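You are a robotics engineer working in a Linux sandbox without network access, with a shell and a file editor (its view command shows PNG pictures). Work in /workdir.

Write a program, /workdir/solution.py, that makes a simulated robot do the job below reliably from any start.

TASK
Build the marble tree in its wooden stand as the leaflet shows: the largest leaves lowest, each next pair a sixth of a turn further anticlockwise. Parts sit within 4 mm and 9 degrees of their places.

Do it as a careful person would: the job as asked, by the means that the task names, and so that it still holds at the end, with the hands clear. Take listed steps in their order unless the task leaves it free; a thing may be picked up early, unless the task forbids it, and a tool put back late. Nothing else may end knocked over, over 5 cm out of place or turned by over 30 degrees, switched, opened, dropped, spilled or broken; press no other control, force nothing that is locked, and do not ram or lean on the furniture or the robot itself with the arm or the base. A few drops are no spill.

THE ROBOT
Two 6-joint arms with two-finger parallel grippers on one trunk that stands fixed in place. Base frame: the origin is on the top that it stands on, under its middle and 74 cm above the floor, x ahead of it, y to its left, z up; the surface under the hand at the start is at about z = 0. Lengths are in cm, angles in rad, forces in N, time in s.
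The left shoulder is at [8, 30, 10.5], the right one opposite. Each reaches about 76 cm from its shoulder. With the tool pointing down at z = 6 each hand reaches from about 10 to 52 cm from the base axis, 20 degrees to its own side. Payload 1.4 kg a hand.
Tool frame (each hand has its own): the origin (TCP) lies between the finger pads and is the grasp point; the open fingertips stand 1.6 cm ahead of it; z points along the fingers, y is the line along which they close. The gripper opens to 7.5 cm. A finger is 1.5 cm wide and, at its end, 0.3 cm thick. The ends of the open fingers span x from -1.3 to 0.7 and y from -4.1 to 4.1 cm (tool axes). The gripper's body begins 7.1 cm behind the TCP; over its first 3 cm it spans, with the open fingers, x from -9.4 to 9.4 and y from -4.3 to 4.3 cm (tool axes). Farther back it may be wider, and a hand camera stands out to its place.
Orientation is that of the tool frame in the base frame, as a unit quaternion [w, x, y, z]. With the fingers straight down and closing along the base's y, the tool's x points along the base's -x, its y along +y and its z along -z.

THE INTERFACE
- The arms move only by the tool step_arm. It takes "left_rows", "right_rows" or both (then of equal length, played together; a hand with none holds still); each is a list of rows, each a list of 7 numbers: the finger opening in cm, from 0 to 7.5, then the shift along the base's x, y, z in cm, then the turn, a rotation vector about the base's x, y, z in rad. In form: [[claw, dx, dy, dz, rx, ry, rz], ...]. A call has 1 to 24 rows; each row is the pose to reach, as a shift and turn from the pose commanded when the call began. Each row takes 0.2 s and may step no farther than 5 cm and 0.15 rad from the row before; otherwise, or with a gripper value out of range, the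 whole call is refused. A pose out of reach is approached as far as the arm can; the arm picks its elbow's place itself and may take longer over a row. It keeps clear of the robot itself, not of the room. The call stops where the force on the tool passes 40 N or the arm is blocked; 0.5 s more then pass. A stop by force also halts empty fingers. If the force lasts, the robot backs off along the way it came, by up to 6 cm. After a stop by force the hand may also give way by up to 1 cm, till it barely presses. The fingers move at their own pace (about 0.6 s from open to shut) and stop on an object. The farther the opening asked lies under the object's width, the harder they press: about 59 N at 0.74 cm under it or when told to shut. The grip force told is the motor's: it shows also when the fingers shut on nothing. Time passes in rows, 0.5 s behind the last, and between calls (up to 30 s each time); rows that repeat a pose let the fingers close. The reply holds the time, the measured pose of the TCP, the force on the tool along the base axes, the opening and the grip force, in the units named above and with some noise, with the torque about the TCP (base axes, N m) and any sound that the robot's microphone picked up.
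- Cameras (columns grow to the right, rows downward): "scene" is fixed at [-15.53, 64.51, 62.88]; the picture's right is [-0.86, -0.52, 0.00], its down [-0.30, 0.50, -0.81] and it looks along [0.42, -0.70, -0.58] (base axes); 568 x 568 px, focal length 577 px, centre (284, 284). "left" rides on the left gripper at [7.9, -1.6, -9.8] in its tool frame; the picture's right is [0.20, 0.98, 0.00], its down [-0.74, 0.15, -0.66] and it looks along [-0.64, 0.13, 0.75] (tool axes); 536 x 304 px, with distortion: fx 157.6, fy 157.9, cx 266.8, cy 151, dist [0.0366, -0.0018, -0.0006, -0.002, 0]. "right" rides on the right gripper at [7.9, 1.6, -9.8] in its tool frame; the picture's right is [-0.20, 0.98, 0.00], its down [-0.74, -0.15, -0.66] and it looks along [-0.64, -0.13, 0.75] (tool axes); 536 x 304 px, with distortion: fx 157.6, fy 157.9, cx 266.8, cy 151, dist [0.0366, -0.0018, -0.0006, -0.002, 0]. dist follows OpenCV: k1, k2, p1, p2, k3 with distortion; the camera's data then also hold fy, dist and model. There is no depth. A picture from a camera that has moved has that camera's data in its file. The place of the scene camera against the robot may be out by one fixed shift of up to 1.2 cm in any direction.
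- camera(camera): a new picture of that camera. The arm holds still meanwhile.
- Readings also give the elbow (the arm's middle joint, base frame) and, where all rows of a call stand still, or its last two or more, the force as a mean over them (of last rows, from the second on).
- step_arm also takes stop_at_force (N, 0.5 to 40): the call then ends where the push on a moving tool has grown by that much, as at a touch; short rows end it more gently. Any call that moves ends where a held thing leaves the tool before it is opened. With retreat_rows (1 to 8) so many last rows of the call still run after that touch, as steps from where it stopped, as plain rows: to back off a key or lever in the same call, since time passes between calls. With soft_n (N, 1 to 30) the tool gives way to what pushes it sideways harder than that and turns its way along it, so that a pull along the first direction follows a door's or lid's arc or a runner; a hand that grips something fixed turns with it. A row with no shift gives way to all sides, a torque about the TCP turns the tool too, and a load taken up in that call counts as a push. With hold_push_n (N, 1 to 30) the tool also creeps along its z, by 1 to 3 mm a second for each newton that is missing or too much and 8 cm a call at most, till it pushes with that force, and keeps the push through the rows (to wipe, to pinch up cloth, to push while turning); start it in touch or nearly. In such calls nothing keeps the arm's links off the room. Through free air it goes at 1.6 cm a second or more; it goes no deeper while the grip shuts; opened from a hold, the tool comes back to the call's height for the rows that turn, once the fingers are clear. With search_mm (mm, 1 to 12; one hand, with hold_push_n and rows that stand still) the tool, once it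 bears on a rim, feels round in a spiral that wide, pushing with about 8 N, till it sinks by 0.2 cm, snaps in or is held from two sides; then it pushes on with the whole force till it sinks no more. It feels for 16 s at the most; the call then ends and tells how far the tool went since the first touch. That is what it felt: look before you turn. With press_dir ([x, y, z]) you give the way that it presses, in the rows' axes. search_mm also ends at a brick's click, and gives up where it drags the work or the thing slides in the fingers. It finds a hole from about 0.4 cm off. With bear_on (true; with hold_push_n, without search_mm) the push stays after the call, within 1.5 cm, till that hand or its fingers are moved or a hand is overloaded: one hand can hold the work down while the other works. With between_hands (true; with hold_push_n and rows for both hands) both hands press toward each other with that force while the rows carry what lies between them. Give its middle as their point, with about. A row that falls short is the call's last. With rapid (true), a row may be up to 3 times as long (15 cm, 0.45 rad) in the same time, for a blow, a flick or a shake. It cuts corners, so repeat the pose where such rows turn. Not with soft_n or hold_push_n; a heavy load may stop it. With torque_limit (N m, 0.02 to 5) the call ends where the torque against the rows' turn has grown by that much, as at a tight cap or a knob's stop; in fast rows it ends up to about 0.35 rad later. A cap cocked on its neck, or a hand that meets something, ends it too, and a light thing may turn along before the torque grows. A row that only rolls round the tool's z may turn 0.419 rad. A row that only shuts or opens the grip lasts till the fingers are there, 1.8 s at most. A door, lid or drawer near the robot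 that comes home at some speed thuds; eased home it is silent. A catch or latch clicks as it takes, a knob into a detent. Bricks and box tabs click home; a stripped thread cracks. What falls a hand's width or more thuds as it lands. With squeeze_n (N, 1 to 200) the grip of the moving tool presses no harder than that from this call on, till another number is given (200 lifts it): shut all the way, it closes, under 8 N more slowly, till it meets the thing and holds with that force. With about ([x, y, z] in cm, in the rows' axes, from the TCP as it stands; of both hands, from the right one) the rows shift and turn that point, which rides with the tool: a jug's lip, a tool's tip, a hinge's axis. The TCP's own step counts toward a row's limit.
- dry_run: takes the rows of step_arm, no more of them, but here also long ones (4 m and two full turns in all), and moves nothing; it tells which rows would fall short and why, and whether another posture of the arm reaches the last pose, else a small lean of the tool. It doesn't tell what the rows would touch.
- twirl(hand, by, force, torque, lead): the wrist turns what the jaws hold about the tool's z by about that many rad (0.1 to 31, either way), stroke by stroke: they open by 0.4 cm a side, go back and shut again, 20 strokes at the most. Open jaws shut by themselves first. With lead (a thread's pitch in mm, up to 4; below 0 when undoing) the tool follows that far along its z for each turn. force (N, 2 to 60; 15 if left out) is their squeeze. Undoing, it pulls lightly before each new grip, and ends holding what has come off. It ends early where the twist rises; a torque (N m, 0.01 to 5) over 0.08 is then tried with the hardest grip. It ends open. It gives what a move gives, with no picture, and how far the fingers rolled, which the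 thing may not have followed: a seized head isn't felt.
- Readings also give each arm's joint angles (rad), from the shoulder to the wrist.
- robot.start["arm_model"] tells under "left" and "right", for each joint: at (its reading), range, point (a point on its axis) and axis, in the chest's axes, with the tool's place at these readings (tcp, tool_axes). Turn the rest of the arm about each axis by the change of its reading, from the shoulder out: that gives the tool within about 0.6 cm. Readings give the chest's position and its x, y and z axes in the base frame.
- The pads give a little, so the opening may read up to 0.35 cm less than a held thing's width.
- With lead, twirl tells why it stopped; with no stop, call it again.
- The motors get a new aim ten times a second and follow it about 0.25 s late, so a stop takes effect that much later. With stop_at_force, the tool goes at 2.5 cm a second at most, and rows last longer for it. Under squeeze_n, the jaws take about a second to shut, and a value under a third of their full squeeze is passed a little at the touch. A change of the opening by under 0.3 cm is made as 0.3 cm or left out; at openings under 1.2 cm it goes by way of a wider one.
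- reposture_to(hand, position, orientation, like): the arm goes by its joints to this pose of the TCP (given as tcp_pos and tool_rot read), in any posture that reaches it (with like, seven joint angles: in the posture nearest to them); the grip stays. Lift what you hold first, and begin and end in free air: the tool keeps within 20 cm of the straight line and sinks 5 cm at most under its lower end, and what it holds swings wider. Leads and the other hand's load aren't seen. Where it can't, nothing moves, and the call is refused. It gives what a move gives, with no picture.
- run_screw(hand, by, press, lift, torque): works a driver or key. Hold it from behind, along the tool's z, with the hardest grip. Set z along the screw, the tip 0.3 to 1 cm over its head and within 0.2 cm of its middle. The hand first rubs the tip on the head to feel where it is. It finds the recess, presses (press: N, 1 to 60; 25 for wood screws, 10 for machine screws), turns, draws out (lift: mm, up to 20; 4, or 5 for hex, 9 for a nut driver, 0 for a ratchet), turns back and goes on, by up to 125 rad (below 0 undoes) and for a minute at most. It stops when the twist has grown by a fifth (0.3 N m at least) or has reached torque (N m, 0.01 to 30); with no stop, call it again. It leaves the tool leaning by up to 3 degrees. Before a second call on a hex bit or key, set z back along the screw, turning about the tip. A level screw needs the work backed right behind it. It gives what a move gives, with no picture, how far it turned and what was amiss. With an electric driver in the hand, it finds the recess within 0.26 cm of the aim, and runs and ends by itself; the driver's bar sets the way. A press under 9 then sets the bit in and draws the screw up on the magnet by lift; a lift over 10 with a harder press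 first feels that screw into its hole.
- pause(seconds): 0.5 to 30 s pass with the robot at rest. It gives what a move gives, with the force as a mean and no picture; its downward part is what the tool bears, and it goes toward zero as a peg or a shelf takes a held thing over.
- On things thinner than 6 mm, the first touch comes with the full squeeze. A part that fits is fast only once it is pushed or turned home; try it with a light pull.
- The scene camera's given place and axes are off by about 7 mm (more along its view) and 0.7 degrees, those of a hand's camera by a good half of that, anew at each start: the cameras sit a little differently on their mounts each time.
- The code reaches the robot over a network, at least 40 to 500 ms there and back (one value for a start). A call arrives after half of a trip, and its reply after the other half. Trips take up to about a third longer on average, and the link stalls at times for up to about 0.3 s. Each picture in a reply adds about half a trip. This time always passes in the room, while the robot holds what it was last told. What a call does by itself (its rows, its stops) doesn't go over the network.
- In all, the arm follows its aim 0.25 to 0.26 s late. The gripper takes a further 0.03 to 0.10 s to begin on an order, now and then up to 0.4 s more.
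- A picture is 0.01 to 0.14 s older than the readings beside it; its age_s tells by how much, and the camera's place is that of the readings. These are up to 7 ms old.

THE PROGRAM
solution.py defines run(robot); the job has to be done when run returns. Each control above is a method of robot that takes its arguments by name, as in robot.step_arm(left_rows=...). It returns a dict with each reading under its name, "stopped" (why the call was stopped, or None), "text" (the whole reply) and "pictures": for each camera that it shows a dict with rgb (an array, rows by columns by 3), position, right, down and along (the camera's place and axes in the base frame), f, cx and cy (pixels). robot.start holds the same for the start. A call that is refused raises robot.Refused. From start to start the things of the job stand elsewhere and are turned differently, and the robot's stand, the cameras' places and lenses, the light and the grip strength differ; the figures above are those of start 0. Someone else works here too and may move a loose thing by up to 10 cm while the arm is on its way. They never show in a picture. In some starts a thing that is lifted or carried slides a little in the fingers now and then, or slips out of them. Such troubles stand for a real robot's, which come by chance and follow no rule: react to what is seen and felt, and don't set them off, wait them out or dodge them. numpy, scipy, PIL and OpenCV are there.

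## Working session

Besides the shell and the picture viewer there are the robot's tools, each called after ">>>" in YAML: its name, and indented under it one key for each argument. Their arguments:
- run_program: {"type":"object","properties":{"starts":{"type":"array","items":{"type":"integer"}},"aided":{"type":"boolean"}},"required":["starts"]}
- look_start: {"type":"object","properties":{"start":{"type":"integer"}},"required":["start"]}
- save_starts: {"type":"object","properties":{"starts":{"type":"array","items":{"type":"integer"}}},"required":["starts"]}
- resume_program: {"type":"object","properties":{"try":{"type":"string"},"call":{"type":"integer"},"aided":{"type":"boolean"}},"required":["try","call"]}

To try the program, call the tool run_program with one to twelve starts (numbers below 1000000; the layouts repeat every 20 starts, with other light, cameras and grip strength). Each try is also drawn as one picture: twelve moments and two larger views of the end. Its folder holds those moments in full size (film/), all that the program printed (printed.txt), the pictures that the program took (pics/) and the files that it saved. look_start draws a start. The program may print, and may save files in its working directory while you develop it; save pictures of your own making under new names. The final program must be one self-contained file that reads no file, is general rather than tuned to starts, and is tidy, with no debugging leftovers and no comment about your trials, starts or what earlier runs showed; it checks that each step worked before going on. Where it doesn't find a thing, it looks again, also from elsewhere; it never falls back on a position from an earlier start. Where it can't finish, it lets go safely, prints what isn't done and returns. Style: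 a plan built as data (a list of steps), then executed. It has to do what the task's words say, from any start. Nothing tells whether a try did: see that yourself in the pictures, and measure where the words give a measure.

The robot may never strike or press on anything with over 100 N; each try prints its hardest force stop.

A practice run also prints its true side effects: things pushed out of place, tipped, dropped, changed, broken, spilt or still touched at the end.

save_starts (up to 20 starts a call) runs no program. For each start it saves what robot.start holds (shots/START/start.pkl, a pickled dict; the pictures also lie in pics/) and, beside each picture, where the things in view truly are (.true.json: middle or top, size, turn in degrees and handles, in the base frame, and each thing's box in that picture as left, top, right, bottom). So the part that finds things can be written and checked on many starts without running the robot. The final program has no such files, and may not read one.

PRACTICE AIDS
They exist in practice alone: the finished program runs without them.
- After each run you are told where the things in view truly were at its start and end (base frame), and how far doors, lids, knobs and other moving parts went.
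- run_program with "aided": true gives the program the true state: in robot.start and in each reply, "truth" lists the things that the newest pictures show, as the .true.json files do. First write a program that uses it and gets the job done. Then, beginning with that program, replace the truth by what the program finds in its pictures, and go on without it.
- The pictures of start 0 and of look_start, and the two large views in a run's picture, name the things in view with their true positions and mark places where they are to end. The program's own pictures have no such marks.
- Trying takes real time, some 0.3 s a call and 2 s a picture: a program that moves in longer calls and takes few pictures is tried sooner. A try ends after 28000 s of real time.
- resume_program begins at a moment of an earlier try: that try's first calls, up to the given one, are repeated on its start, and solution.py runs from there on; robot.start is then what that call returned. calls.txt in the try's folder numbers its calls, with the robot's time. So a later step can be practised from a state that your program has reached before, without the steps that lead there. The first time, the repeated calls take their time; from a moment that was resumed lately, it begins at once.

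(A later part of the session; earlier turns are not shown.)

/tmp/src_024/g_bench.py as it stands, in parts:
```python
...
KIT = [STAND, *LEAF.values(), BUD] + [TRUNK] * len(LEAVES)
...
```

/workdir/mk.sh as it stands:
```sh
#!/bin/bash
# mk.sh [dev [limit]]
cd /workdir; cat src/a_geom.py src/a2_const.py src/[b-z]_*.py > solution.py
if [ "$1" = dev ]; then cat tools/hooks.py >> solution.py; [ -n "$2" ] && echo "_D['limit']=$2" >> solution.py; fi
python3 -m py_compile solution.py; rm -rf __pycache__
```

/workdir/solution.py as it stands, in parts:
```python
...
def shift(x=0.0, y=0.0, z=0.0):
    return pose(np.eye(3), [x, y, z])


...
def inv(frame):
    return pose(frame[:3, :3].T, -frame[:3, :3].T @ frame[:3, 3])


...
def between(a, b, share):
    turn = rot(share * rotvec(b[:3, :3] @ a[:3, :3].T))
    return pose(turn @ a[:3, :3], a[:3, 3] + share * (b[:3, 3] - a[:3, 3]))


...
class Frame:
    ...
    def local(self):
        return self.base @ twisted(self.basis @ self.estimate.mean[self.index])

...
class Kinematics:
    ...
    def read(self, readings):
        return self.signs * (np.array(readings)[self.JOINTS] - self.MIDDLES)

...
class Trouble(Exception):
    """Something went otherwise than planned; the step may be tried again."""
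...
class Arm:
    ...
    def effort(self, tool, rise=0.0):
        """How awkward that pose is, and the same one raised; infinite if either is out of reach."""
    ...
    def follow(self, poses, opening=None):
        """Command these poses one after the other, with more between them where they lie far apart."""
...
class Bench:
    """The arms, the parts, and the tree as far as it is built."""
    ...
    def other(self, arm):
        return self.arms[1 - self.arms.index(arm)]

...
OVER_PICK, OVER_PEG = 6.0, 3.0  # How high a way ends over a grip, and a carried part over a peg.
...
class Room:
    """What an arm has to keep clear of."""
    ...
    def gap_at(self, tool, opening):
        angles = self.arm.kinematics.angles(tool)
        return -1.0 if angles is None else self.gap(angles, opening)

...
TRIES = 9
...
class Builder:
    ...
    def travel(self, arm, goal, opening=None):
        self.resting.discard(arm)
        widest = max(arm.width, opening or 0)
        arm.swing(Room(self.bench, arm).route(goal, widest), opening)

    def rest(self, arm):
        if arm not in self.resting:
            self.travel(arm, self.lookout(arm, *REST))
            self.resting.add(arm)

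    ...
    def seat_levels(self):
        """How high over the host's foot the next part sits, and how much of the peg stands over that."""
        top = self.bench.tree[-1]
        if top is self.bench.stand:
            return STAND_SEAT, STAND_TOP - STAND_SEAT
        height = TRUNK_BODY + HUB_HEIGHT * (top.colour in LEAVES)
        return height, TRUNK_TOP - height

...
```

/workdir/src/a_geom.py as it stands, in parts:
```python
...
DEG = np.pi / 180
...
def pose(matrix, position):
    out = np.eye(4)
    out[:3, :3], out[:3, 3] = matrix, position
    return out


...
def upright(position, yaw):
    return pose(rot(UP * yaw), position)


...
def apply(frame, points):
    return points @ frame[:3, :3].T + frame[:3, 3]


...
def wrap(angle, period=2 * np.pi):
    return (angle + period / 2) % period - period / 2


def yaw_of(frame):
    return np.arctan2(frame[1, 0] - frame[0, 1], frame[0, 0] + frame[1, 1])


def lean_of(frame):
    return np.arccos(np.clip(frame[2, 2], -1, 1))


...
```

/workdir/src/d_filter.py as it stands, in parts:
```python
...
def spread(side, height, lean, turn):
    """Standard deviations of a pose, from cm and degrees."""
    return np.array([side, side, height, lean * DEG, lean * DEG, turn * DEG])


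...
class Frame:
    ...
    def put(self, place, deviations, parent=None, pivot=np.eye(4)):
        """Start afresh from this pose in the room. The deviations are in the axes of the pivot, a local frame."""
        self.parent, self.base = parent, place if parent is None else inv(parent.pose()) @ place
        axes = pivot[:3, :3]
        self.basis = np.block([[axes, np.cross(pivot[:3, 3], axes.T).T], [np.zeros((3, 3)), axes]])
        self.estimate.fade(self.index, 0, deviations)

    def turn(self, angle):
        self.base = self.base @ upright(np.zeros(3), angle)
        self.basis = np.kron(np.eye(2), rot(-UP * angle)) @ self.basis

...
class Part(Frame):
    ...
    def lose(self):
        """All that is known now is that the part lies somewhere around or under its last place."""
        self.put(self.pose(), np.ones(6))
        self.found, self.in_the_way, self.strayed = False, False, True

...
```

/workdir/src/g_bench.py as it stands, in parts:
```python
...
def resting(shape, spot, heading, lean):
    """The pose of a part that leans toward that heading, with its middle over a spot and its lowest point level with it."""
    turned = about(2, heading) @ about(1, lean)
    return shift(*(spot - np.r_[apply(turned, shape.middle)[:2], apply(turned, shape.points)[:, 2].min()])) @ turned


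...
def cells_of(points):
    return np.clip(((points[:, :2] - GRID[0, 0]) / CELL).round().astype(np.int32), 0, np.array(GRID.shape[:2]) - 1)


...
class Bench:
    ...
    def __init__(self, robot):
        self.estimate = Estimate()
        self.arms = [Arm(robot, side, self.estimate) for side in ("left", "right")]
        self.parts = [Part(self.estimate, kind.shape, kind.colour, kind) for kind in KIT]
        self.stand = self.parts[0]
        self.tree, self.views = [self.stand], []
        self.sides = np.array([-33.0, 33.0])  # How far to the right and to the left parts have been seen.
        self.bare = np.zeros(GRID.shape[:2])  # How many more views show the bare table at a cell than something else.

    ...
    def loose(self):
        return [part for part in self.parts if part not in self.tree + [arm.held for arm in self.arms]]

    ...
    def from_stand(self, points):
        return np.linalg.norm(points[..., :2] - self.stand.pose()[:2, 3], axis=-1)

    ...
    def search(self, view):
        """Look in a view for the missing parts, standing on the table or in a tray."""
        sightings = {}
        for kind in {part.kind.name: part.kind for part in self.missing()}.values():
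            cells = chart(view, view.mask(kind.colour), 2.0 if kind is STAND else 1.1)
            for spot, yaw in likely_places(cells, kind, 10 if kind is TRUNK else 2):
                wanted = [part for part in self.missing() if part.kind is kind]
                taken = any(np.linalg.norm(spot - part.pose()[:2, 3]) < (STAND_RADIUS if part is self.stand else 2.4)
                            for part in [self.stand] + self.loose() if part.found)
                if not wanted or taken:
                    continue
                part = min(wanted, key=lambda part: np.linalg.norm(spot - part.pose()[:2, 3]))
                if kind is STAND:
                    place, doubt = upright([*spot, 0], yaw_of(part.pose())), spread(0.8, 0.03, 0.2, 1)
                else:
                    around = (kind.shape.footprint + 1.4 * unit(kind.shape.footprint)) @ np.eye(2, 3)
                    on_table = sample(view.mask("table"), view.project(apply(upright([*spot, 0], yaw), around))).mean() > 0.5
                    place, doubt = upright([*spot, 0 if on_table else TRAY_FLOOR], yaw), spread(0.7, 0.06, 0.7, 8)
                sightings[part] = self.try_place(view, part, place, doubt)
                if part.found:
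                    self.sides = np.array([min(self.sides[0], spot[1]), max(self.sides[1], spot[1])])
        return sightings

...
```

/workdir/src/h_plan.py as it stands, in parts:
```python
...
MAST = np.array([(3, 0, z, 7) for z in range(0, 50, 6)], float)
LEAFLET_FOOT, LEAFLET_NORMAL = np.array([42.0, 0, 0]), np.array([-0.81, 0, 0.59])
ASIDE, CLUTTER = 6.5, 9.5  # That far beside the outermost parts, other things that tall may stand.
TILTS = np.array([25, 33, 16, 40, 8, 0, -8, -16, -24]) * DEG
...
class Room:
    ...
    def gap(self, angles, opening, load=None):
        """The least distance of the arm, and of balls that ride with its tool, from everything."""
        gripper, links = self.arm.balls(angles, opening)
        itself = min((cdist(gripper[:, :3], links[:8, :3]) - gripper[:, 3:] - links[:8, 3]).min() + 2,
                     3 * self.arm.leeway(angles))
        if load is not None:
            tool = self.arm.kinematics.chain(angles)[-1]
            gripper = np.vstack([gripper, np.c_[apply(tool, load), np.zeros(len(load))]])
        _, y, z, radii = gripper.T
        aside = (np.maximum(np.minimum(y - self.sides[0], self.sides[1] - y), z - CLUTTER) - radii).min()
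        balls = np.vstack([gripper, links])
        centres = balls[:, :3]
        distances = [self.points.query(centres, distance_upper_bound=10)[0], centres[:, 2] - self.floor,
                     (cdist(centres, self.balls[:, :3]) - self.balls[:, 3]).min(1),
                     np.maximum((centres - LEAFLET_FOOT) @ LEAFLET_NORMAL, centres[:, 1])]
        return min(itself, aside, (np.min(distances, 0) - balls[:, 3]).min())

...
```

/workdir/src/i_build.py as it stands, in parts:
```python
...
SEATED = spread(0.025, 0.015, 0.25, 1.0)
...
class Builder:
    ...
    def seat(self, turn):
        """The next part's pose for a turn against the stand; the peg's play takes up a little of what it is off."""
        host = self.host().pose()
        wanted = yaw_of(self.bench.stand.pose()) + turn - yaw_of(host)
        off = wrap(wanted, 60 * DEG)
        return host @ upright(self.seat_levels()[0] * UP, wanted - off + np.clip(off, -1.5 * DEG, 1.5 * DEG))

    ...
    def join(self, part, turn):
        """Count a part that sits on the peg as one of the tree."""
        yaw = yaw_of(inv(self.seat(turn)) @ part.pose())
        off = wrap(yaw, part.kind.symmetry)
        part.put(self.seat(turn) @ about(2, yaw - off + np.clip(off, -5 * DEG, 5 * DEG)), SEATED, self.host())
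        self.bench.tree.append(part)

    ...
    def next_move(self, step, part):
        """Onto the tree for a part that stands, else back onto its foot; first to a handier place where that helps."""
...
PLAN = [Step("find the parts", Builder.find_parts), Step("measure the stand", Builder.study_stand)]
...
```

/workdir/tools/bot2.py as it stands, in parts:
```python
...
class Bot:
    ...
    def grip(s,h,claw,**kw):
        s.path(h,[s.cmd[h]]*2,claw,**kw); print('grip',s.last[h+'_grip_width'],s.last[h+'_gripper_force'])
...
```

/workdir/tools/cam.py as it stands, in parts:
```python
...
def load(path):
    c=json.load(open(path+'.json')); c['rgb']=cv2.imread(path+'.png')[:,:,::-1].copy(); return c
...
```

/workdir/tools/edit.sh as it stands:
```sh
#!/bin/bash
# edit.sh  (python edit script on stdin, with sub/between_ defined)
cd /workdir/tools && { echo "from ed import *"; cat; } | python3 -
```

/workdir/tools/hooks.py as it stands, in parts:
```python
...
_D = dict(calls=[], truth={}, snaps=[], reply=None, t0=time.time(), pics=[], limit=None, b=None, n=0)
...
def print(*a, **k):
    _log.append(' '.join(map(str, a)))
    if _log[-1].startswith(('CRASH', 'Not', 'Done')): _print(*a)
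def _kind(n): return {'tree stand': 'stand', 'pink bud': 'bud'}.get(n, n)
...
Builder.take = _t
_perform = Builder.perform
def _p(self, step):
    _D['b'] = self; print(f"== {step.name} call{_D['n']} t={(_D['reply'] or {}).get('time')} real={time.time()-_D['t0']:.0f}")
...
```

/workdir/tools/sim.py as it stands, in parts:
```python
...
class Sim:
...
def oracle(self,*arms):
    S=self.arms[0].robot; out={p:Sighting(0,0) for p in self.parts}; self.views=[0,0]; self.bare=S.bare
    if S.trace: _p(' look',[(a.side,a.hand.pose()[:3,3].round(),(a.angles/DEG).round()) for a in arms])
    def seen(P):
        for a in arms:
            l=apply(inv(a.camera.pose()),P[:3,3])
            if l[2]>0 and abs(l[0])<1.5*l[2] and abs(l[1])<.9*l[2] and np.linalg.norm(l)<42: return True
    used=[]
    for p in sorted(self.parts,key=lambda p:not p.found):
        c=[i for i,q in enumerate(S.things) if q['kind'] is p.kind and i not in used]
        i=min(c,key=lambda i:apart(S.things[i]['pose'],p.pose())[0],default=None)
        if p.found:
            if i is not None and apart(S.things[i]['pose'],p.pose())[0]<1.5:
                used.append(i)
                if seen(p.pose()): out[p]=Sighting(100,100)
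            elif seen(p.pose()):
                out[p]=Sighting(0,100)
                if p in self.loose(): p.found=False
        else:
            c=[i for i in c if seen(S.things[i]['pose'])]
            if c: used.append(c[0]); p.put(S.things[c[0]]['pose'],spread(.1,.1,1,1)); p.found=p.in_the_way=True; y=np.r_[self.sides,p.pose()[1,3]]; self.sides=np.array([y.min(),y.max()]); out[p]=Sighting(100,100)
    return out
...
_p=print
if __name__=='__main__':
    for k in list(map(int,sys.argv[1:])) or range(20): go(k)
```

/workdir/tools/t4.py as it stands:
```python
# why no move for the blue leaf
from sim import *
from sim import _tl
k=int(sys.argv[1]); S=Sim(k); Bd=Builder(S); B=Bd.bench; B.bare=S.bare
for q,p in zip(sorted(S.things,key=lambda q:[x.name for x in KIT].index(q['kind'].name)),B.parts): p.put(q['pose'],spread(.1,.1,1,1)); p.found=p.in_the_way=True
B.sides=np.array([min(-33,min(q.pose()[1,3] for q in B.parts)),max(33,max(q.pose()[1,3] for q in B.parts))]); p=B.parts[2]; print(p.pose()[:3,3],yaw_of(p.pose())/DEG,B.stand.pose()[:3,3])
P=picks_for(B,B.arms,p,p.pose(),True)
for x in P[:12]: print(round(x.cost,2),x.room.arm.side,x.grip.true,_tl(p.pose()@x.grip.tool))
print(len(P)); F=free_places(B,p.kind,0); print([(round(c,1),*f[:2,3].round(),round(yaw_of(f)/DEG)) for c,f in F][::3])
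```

View /workdir/view/a.png

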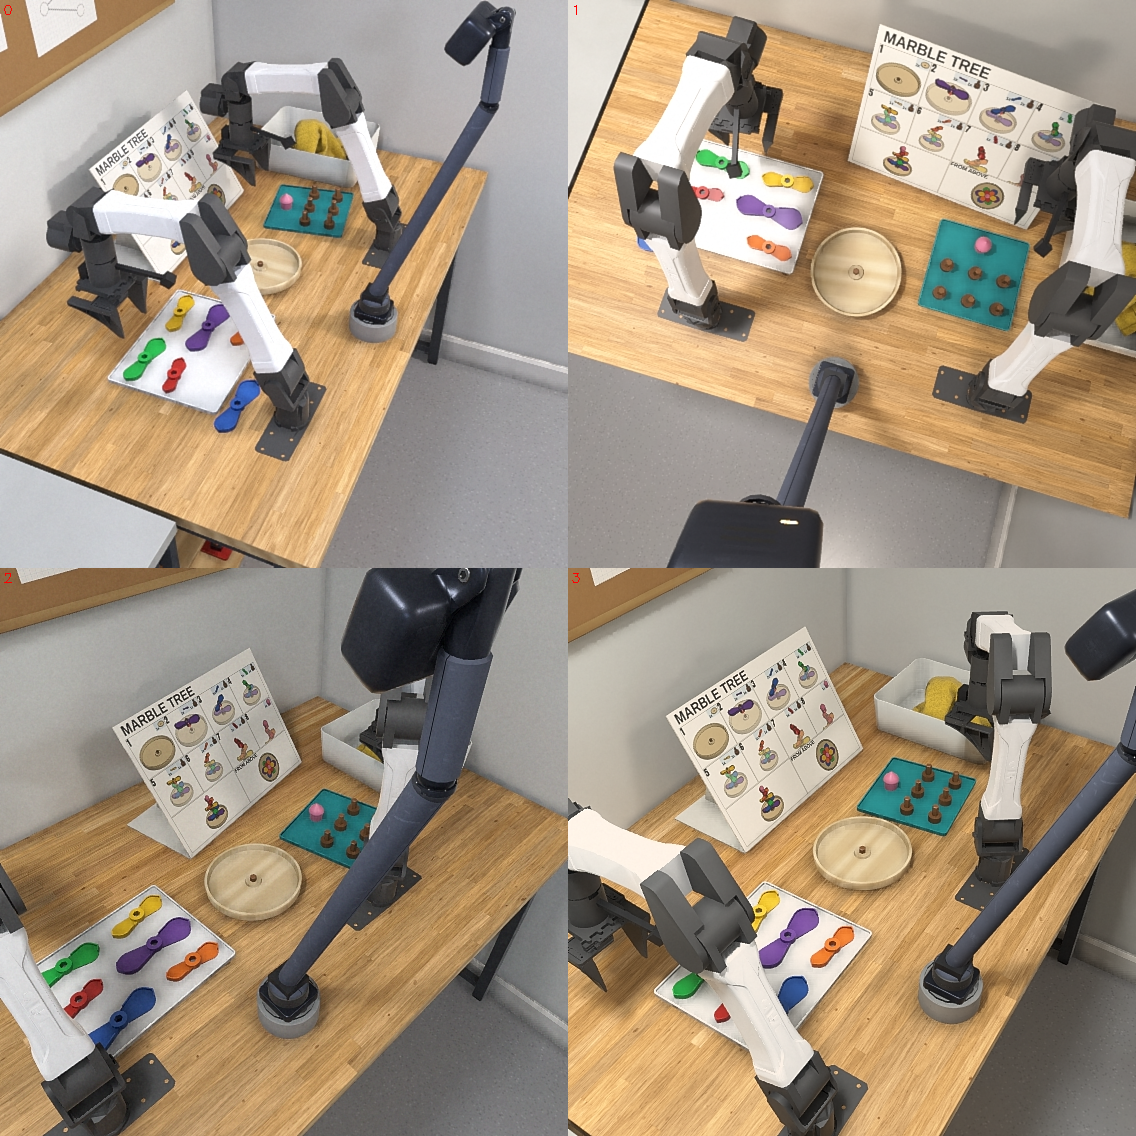

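```bash
cd /workdir && tools/edit.sh <<'E'
sub('g_bench.py','''                    self.sides = np.array([min(self.sides[0], spot[1]), max(self.sides[1], spot[1])])
''','''                    across = np.r_[self.sides, apply(part.pose(), part.shape.points)[:, 1]]
                    self.sides = np.array([across.min(), across.max()])
''')
sub('g_bench.py','np.array([-33.0, 33.0])','np.array([-34.5, 34.5])')
sub('h_plan.py','ASIDE, CLUTTER = 6.5, 9.5','ASIDE, CLUTTER = 5.1, 9.5')
sub('/workdir/tools/sim.py','y=np.r_[self.sides,p.pose()[1,3]]','y=np.r_[self.sides,apply(p.pose(),p.shape.points)[:,1]]')
sub('/workdir/tools/t4.py','B.sides=np.array([min(-33,min(q.pose()[1,3] for q in B.parts)),max(33,max(q.pose()[1,3] for q in B.parts))])','Y=np.concatenate([apply(q.pose(),q.shape.points)[:,1] for q in B.parts]+[B.sides]); B.sides=np.array([Y.min(),Y.max()])')
E
export OMP_NUM_THREADS=1 OPENBLAS_NUM_THREADS=1; python3 tools/t4.py 16 | sed 's/np.float64//g'; python3 - <<'E'
import json,glob,numpy as np
for k in range(20):
    for t in json.load(open(f'/workdir/shots/{k}/pics/000_scene.true.json'))['things']:
        if 'leafl' in t['name']:
            a=np.radians(t['yaw']); R=np.array([[np.cos(a),-np.sin(a)],[np.sin(a),np.cos(a)]]); s=np.array(t['size'][:2])/2
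            C=np.array([t['centre'][:2]+R@(s*q) for q in ((1,1),(1,-1),(-1,1),(-1,-1))]); C=C[C[:,0].argsort()[:2]]
            print(k,C.round().astype(int).tolist(),end='; ')
E
```

```text
[16.9 42.6  0. ] 82.0 [23.2  2.   0. ]
0.74 left True (tilt 25 side 0 head -8)
0.98 left True (tilt 25 side 0 head 97)
1.03 left True (tilt 25 side 0 head -23)
1.14 left True (tilt 25 side 0 head 112)
1.31 left True (tilt 25 side 0 head 127)
1.38 left True (tilt 16 side 0 head 82)
1.4 left True (tilt 16 side 0 head -23)
1.45 left True (tilt 16 side 0 head 97)
1.51 left True (tilt 25 side 0 head 142)
1.51 left True (tilt 33 side 0 head 97)
1.55 left True (tilt 16 side 0 head 112)
1.63 left True (tilt 33 side 0 head -23)
98
[((0.9), (32.0), (50.0), 0), ((1.1), (11.0), (50.0), -90), ((1.2), (14.0), (-12.0), 90)]
0 [[42, -47], [42, -5]]; 3 [[44, -42], [50, -1]]; 4 [[44, -4], [46, -46]]; 7 [[46, -44], [48, -2]]; 12 [[47, -45], [48, -3]]; 17 [[45, -9], [45, -51]]; 
```

```bash
cd /workdir && tools/edit.sh <<'E'
sub('h_plan.py','''LEAFLET_FOOT, LEAFLET_NORMAL = np.array([42.0, 0, 0]), np.array([-0.81, 0, 0.59])''','''LEAFLET_CORNER, LEAFLET_NORMAL = np.array([42.0, 10, 0]), np.array([-0.81, 0, 0.59])''')
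sub('h_plan.py','np.maximum((centres - LEAFLET_FOOT) @ LEAFLET_NORMAL, centres[:, 1])]','np.maximum((centres - LEAFLET_CORNER) @ LEAFLET_NORMAL, centres[:, 1] - LEAFLET_CORNER[1])]')
E
cat > tools/t15.py <<'E'
# t15.py kind where seeds : planner-only recovery from random falls
from sim import *
import sim,multiprocessing as mp
def setup(seed,what,where):
    R=np.random.default_rng(seed); k=R.integers(20); S=Sim(k); Bd=Builder(S); B=Bd.bench; B.bare=S.bare
    T=sorted(S.things,key=lambda q:[x.name for x in KIT].index(q['kind'].name))
    if len(T)<14: return setup(seed+1000,what,where)
    for q,p in zip(T,B.parts): p.put(q['pose'],spread(.1,.1,1,1)); p.found=p.in_the_way=True
    Y=np.concatenate([apply(q.pose(),q.shape.points)[:,1] for q in B.parts]+[B.sides]); B.sides=np.array([Y.min(),Y.max()])
    st=B.stand; yaw=yaw_of(st.pose()); w=90*DEG if abs(wrap(yaw-90*DEG,60*DEG))<18*DEG else 0; st.turn(w-yaw+wrap(yaw-w,60*DEG))
    storey=int(os.environ.get('STOREY',R.choice(6,p=[.35,.2,.15,.1,.1,.1]))); n={'trunk':2+2*storey,'leaf':3+2*storey,'bud':14}[what]
    for step in PLAN[2:n]:
        p=[p for p in B.loose() if p.kind is step.kind][0]; Bd.homes.append((p.pose(),p.kind)); p.put(Bd.seat(step.turn),SEATED); Bd.join(p,step.turn)
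    step=PLAN[n]; p=[p for p in B.loose() if p.kind is step.kind][0]; Bd.homes.append((p.pose(),p.kind)); home=p.pose()[:3,3]; c=st.pose()[:3,3]
    others=cKDTree(np.vstack([apply(o.pose(),o.shape.points) for o in B.parts if o is not p]))
    lean=R.choice(p.kind.leans[:2],p=[.3,.7] if what!='leaf' else [.6,.4])
    for _ in range(3000):
        if where=='dish': r=np.sqrt(R.uniform())*8; a=R.uniform(0,7); spot=c+[r*np.cos(a),r*np.sin(a),1.2]
        else:
            spot=c+R.uniform()*(home-c)+R.normal(size=3)*5; spot[2]=0 if S.bare[tuple(cells_of(spot[None])[0])]>0 else .4
            if not 14<spot[0]<40 or abs(spot[1])>44: continue
        P=resting(p.shape,spot,R.uniform(0,7),lean); Q=apply(P,p.shape.points); d=B.from_stand(Q)
        if others.query(Q)[0].min()>.25 and (d.max()<9.1 and d.min()>1.5 if where=='dish' else d.min()>9.6): break
    else: return setup(seed+1000,what,where)
    p.put(P,SEATED); p.strayed=True
    for q,o in zip(T,B.parts): q['pose']=o.pose()
    return S,Bd,step,p,f'{seed} L{k} s{storey} r{B.from_stand(spot):.1f} lean{lean/DEG:.0f} at{spot[:2].round()}'
def one(a):
    S,Bd,step,p,tag=setup(*a); t=time.time(); out=[]
    try:
        for _ in range(4):
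            m=Bd.next_move(step,p); out.append(f"{m.arm.side[0]}{'T' if m.grip.true else 'R'}{m.cost:.1f}>{lean_of(m.goal)/DEG:.0f}")
            if m.goals.on_tree: break
            P=m.goal
            if lean_of(P)<p.kind.tipping+.01: P=upright([*apply(P,p.shape.middle)[:2],0 if lean_of(P)>.01 else P[2,3]],yaw_of(P))
            p.put(P,SEATED)
    except Trouble as e: out.append('FAIL')
    return tag+' '+' '.join(out)+f' {time.time()-t:.0f}s'
if __name__=='__main__':
    with mp.Pool(2) as P:
        R=P.map(one,[(s,sys.argv[1],sys.argv[2]) for s in range(int(sys.argv[3]))],1)
    print('\n'.join(r for r in R if 'FAIL' in r or os.environ.get('ALL'))); print(sum('FAIL' in r for r in R),'of',len(R),'fail; moves',np.mean([r.count('>') for r in R]))
E
export OMP_NUM_THREADS=1 OPENBLAS_NUM_THREADS=1; time ALL=1 timeout 570 python3 tools/t15.py trunk dish 24
```

```text
1000 L4 s2 r4.2 lean108 at[29. -4.] FAIL 1s
1 L9 s5 r7.3 lean0 at[23. -1.] FAIL 1s
2 L16 s0 r3.5 lean108 at[26.  3.] lR6.3>25 lT0.5>0 3s
3 L16 s0 r6.1 lean108 at[28.  6.] lR7.2>31 lT0.5>0 3s
4 L14 s1 r7.2 lean108 at[33. -2.] rR10.1>36 rT2.2>0 2s
5 L13 s4 r4.3 lean108 at[33. -7.] FAIL 1s
6 L8 s0 r4.9 lean108 at[38. -8.] rR7.0>31 lT0.4>0 2s
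7 L18 s4 r4.0 lean108 at[25.  3.] FAIL 1s
8 L14 s5 r5.5 lean108 at[29. -3.] FAIL 1s
9 L8 s0 r7.1 lean108 at[ 36. -17.] rR8.8>108 rR8.0>36 lT0.3>0 5s
10 L15 s0 r6.6 lean108 at[ 40. -10.] rR6.9>31 rT1.1>0 2s
11 L2 s1 r6.3 lean108 at[23. -4.] rR6.9>31 rT0.7>0 3s
12 L12 s5 r6.6 lean0 at[37. -5.] FAIL 1s
1013 L2 s0 r5.4 lean108 at[ 29. -13.] lR6.9>36 lT0.5>0 3s
14 L3 s1 r6.5 lean108 at[36. -7.] lR8.1>36 lT0.4>0 2s
15 L18 s4 r6.8 lean108 at[24.  8.] FAIL 1s
16 L10 s1 r4.7 lean0 at[ 20. -13.] lT0.5>0 0s
17 L14 s0 r4.9 lean108 at[30. -3.] lR6.5>36 lT0.7>0 4s
2018 L6 s0 r7.1 lean108 at[ 34. -16.] rR8.9>108 rR8.5>36 lT0.2>0 5s
19 L11 s5 r7.1 lean0 at[ 23. -11.] FAIL 2s
2020 L0 s1 r5.8 lean108 at[ 24. -12.] rR6.9>31 rT0.8>0 3s
21 L6 s2 r6.5 lean108 at[26. -9.] rR11.2>108 lR10.3>36 lT1.4>0 4s
22 L15 s0 r6.5 lean0 at[27. -8.] rT0.3>0 0s
23 L0 s2 r3.6 lean0 at[29. -6.] lT5.8>0 8s
8 of 24 fail; moves 1.3333333333333333
real	0m35.026s
user	1m1.567s
sys	0m0.243s
```

```bash
cd /workdir
cat > tools/slips.py <<'E'
import pickle,glob,numpy as np,sys
for d in sorted(g for r in sys.argv[1:] for g in glob.glob(f'/workdir/runs/{r}_*')):
    try: C=pickle.load(open(d+'/calls.pkl','rb'))
    except FileNotFoundError: continue
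    held={}; n=0
    for i,k,r in C:
        h=[x for x in k if x.endswith('rows')][0][:-5]; op=k[h+'_rows'][-1][0]; w=r[h+'_grip_width']
        if op==0 and w>.6 and h not in held: held[h]=(r['time'],np.array(r[h+'_tcp_pos']),w); n+=1
        elif op==0 and w<.6 and h in held:
            t,p,w0=held.pop(h); print(d[-11:],'carry',n,h,'w',w0,'call',i,'at',r[h+'_tcp_pos'],'from',p,'|',r['stopped'])
        elif op>0: held.pop(h,None)
E
python3 tools/slips.py 015 016 017 018 019 020 021 022 024
```

```text
/019_start0 carry 3 right w 1.08 call 91 at [22.95, -40.87, 8.83] from [ 22.99 -41.03   4.34] | stopped in row 5 (right hand): the held thing left the tool; the commanded pose is now the measured one
/022_start0 carry 1 right w 1.11 call 29 at [28.41, -7.73, 9.1] from [ 23.79 -27.58   4.56] | stopped in row 4 (right hand): the held thing left the tool; the commanded pose is now the measured one
/022_start1 carry 1 right w 1.12 call 22 at [27.39, -10.38, 8.83] from [ 26.16 -33.42   3.48] | stopped in row 14 (right hand): the held thing left the tool; the commanded pose is now the measured one
/022_start6 carry 12 left w 2.68 call 354 at [38.4, 19.62, 21.6] from [30.2  28.51  2.56] | stopped in row 6 (left hand): the held thing left the tool; the commanded pose is now the measured one
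```

```bash
cd /workdir && python3 - <<'E'
s=open('/workdir/tools/hooks.py').read()
s=s.replace("_perform = Builder.perform\n","""_rec = Bench.recognise
def _r(self, view, part):
    _D['part'] = part; t = time.process_time(); P = _rec(self, view, part); _D['snaps'][-1]['sought'] = self.parts.index(part)
    known = [apply(q.pose(), q.shape.middle) for q in self.parts if q.found and q.kind is part.kind and q is not part]
    T = [t_ for t_ in _D['last'] if _kind(t_['name']) == part.kind.name and all(np.linalg.norm(k - t_['centre']) > 1.2 for k in known)]
    print('    RECOG', None if P is None else f"{apply(P, part.shape.middle)} lean {lean_of(P)/DEG:.0f} yaw {np.arctan2(P[1,0],P[0,0])/DEG:.0f}", 'true', [(t_['centre'], t_['tilt'], t_['yaw']) for t_ in T], f'{time.process_time()-t:.1f}s'); return P
Bench.recognise = _r
_put_on, _R = Builder.put_on, np.random.default_rng()
def _po(self, arm, turn):
    part, drops = arm.held, _D.get('drops', {}); n = len(self.bench.tree)
    if drops.get(n, 0) <= 0: return _put_on(self, arm, turn)
    drops[n] -= 1; self.rest(self.bench.other(arm))
    end = shift(z=self.seat_levels()[1] + OVER_PEG) @ self.seat(turn) @ inv(part.local())
    for _ in range(20):
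        tool = between(arm.hand.pose(), end, 1 - abs(_R.normal() * 0.35)); tool[:3, 3] += _R.normal(size=3) * [1.5, 1.5, 0]; tool[2, 3] = max(tool[2, 3], end[2, 3])
        if arm.effort(tool) < 9 and Room(self.bench, arm).gap_at(tool, 4, apply(part.local(), part.shape.points)) > 1.8: break
    else: tool = end
    self.travel(arm, tool); arm.held = None; part.lose(); arm.follow([shift(*(end[:3, 3] - tool[:3, 3]) * .1) @ arm.command], arm.grip.opening + 1)
    raise Trouble(f'dev drop at {part.pose()[:3, 3]}')
Builder.put_on = _po
_perform = Builder.perform
""")
open('/workdir/tools/hooks.py','w').write(s)
s=open('/workdir/mk.sh').read()
s=s.replace('''>> solution.py; fi''','''>> solution.py; [ -n "$3" ] && echo "_D['drops']=$3; TRIES=25" >> solution.py; fi''')
open('/workdir/mk.sh','w').write(s)
E
./mk.sh dev 4 '{1:3,2:2}'; tail -3 solution.py
```

```text
    finally: pickle.dump(_D['calls'], open('calls.pkl', 'wb')); pickle.dump(_D['snaps'], open('snaps.pkl', 'wb')); open('debug.txt', 'w').write('\n'.join(_log) + '\n')
_D['limit']=4
_D['drops']={1:3,2:2}; TRIES=25
```

>>> run_program:
  starts: [3]
  aided: true

```text
start 3: the program ran to its end; ended at 385 s after 208 calls; force stops 0; side effects: none; picture: runs/025_start3/film.png
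truly, at the start (base frame, cm): tree stand middle [29.4, -8.3, 1.4], turned -86.0 degrees; trunk piece middle [25.3, -30.3, 2.3], turned -85.0 degrees; purple leaf pair middle [31.0, 13.9, 1.0], turned -93.0 degrees; trunk piece middle [25.2, -36.5, 2.3], turned -104.0 degrees; blue leaf pair middle [23.3, 26.7, 1.0], turned -86.0 degrees; trunk piece middle [25.2, -42.7, 2.3], turned -68.0 degrees; green leaf pair middle [38.7, 27.3, 1.0], turned -95.0 degrees; trunk piece middle [31.5, -30.4, 2.3], turned -81.0 degrees; yellow leaf pair middle [38.7, 12.1, 1.0], turned -84.0 degrees; trunk piece middle [31.4, -36.6, 2.3], turned -96.0 degrees; orange leaf pair middle [23.3, 11.5, 1.0], turned -97.0 degrees; trunk piece middle [31.4, -42.8, 2.3], turned -73.0 degrees; red leaf pair middle [31.0, 29.1, 1.0], turned -82.0 degrees; pink bud middle [37.6, -36.6, 2.5], turned -80.0 degrees; trunk tray middle [31.4, -36.6, 0.5], turned -90.0 degrees; marble tree leaflet middle [56.4, -23.0, 13.3], turned -99.0 degrees
truly, at the end (base frame, cm): tree stand middle [29.4, -8.3, 1.4], turned -86.0 degrees; trunk piece middle [29.4, -8.3, 3.5], turned 34.0 degrees; purple leaf pair middle [29.4, -8.3, 3.6], turned -85.0 degrees; trunk piece middle [25.2, -36.5, 2.3], turned -104.0 degrees; blue leaf pair middle [23.3, 26.7, 1.0], turned -86.0 degrees; trunk piece middle [25.2, -42.7, 2.3], turned -68.0 degrees; green leaf pair middle [38.7, 27.3, 1.0], turned -95.0 degrees; trunk piece middle [31.5, -30.4, 2.3], turned -81.0 degrees; yellow leaf pair middle [38.7, 12.1, 1.0], turned -84.0 degrees; trunk piece middle [31.4, -36.6, 2.3], turned -96.0 degrees; orange leaf pair middle [23.3, 11.5, 1.0], turned -97.0 degrees; trunk piece middle [31.4, -42.8, 2.3], turned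 -73.0 degrees; red leaf pair middle [31.0, 29.1, 1.0], turned -82.0 degrees; pink bud middle [37.6, -36.6, 2.5], turned -80.0 degrees; leaf tray middle [31.0, 20.0, 0.5], turned -90.0 degrees; trunk tray middle [31.4, -36.6, 0.5], turned -90.0 degrees
Done: the marble tree is built.
```

```bash
cd /workdir && cat > tools/rc.sh <<'E'
#!/bin/bash
# rc.sh RUN : recovery story
for d in runs/$1*; do echo "# $d"; grep -E "^==|RECOG|  move|Trouble|Trying|STOP|SHORT|CRASH|Not done" $d/debug.txt | sed -E 's/ +/ /g; s/\[ /[/g; s/Trouble: //; s/ real=.*//' | cut -c1-${2:-170}; done
E
chmod +x tools/rc.sh; tools/rc.sh 025
```

```text
# runs/025_start3
== find the parts call0 t=None
== measure the stand call6 t=10.3
== put on trunk piece 1 call12 t=19.9
 move right cost 0.52 true w1.2 at [25.91 -30.76 0.4 ] lean 0 (tilt 25 side 0 head -29) to [29.82 -8.66 1.6 ] lean 0 (tilt 25 side -0 head 66) cpu 6
dev drop at [27.4 -21.93 5.78].
 RECOG [27.39 -22.03 1.86] lean 0 yaw 7 true [([26.9, -21.5, 1.9], 0, -32.0)] 1.1s
 RECOG None true [([26.9, -21.5, 1.9], 0, -32.0)] 1.1s
 RECOG [27.36 -22.12 1.81] lean 0 yaw 27 true [([26.9, -21.5, 1.9], 0, -32.0)] 1.1s
 move right cost 0.49 true w1.2 at [27.33 -22.12 -0.03] lean 0 (tilt 25 side -0 head -5) to [29.77 -8.83 1.59] lean 0 (tilt 25 side 0 head 65) cpu 14
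dev drop at [29.07 -11.19 5.6 ].
 RECOG [26.97 -14.87 3.08] lean 1 yaw 107 true [([26.6, -14.3, 3.1], 0, 44.0)] 1.4s
 RECOG [26.97 -14.9 3.07] lean 1 yaw 105 true [([26.6, -14.3, 3.1], 0, 44.0)] 1.1s
 move left cost 0.35 true w1.2 at [26.96 -14.89 1.17] lean 1 (tilt 25 side -1 head -45) to [29.77 -8.83 1.6 ] lean 0 (tilt 25 side 0 head -55) cpu 20
dev drop at [30.79 -10.77 5.55].
 RECOG [30.95 -11.41 3.15] lean 9 yaw 38 true [([30.5, -11.0, 3.3], 9, 39.0)] 1.2s
 RECOG [30.93 -11.41 3.15] lean 9 yaw 39 true [([30.5, -11.0, 3.3], 9, 39.0)] 1.3s
 move left cost 0.56 true w1.2 at [30.74 -11.18 1.36] lean 9 (tilt 24 side 1 head -51) to [29.72 -8.83 1.6 ] lean 0 (tilt 33 side -0 head -55) cpu 28
== put on the purple leaves call126 t=227.8
 move left cost 0.59 true w2.8 at [31.23 13.5 0.38] lean 0 (tilt 25 side 0 head -48) to [29.76 -8.81 3.02] lean 0 (tilt 25 side -0 head -39) cpu 36
dev drop at [30.25 -1.1 8.28].
 RECOG [30.33 1.59 2.7 ] lean 14 yaw -67 true [([29.9, 2.0, 2.9], 15, -69.0)] 1.6s
 RECOG [30.1 1.59 2.96] lean 15 yaw -69 true [([29.9, 2.0, 2.9], 15, -69.0)] 1.6s
 move left cost 1.46 true w2.8 at [30.17 1.43 2.3 ] lean 15 (tilt 39 side -4 head -70) to [29.68 -8.81 3.02] lean 0 (tilt 25 side -0 head -84) cpu 42
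dev drop at [28.83 -7.35 8.25].
 RECOG [26.59 -8.43 1.93] lean 176 yaw -98 true [([26.4, -7.9, 1.8], 0, -98.0)] 1.7s
 RECOG [26.63 -8.14 1.43] lean 2 yaw -97 true [([26.4, -7.9, 1.8], 0, -98.0)] 1.4s
 RECOG [26.64 -8.38 1.82] lean 1 yaw -97 true [([26.4, -7.9, 1.8], 0, -98.0)] 1.6s
 move right cost 2.83 true w2.8 at [26.63 -8.38 1.22] lean 1 (tilt 24 side 0 head -7) to [29.7 -8.81 3.01] lean 0 (tilt 25 side -0 head 6) cpu 50
```

```bash
cd /workdir; ls; wc -l src/*.py; cat mk.sh
```

```text
mk.sh
pics
res.pkl
runs
shots
solution.py
src
start0
tools
view
   29 src/a2_const.py
   85 src/a_geom.py
  131 src/b_shape.py
  188 src/c_view.py
  191 src/d_filter.py
   88 src/e_kin.py
  193 src/f_arm.py
  248 src/g_bench.py
  230 src/h_plan.py
  484 src/i_build.py
 1867 total
#!/bin/bash
# mk.sh [dev [limit]]
cd /workdir; cat src/a_geom.py src/a2_const.py src/[b-z]_*.py > solution.py
if [ "$1" = dev ]; then cat tools/hooks.py >> solution.py; [ -n "$2" ] && echo "_D['limit']=$2" >> solution.py; [ -n "$3" ] && echo "_D['drops']=$3; TRIES=25" >> solution.py; fi
python3 -m py_compile solution.py; rm -rf __pycache__
```

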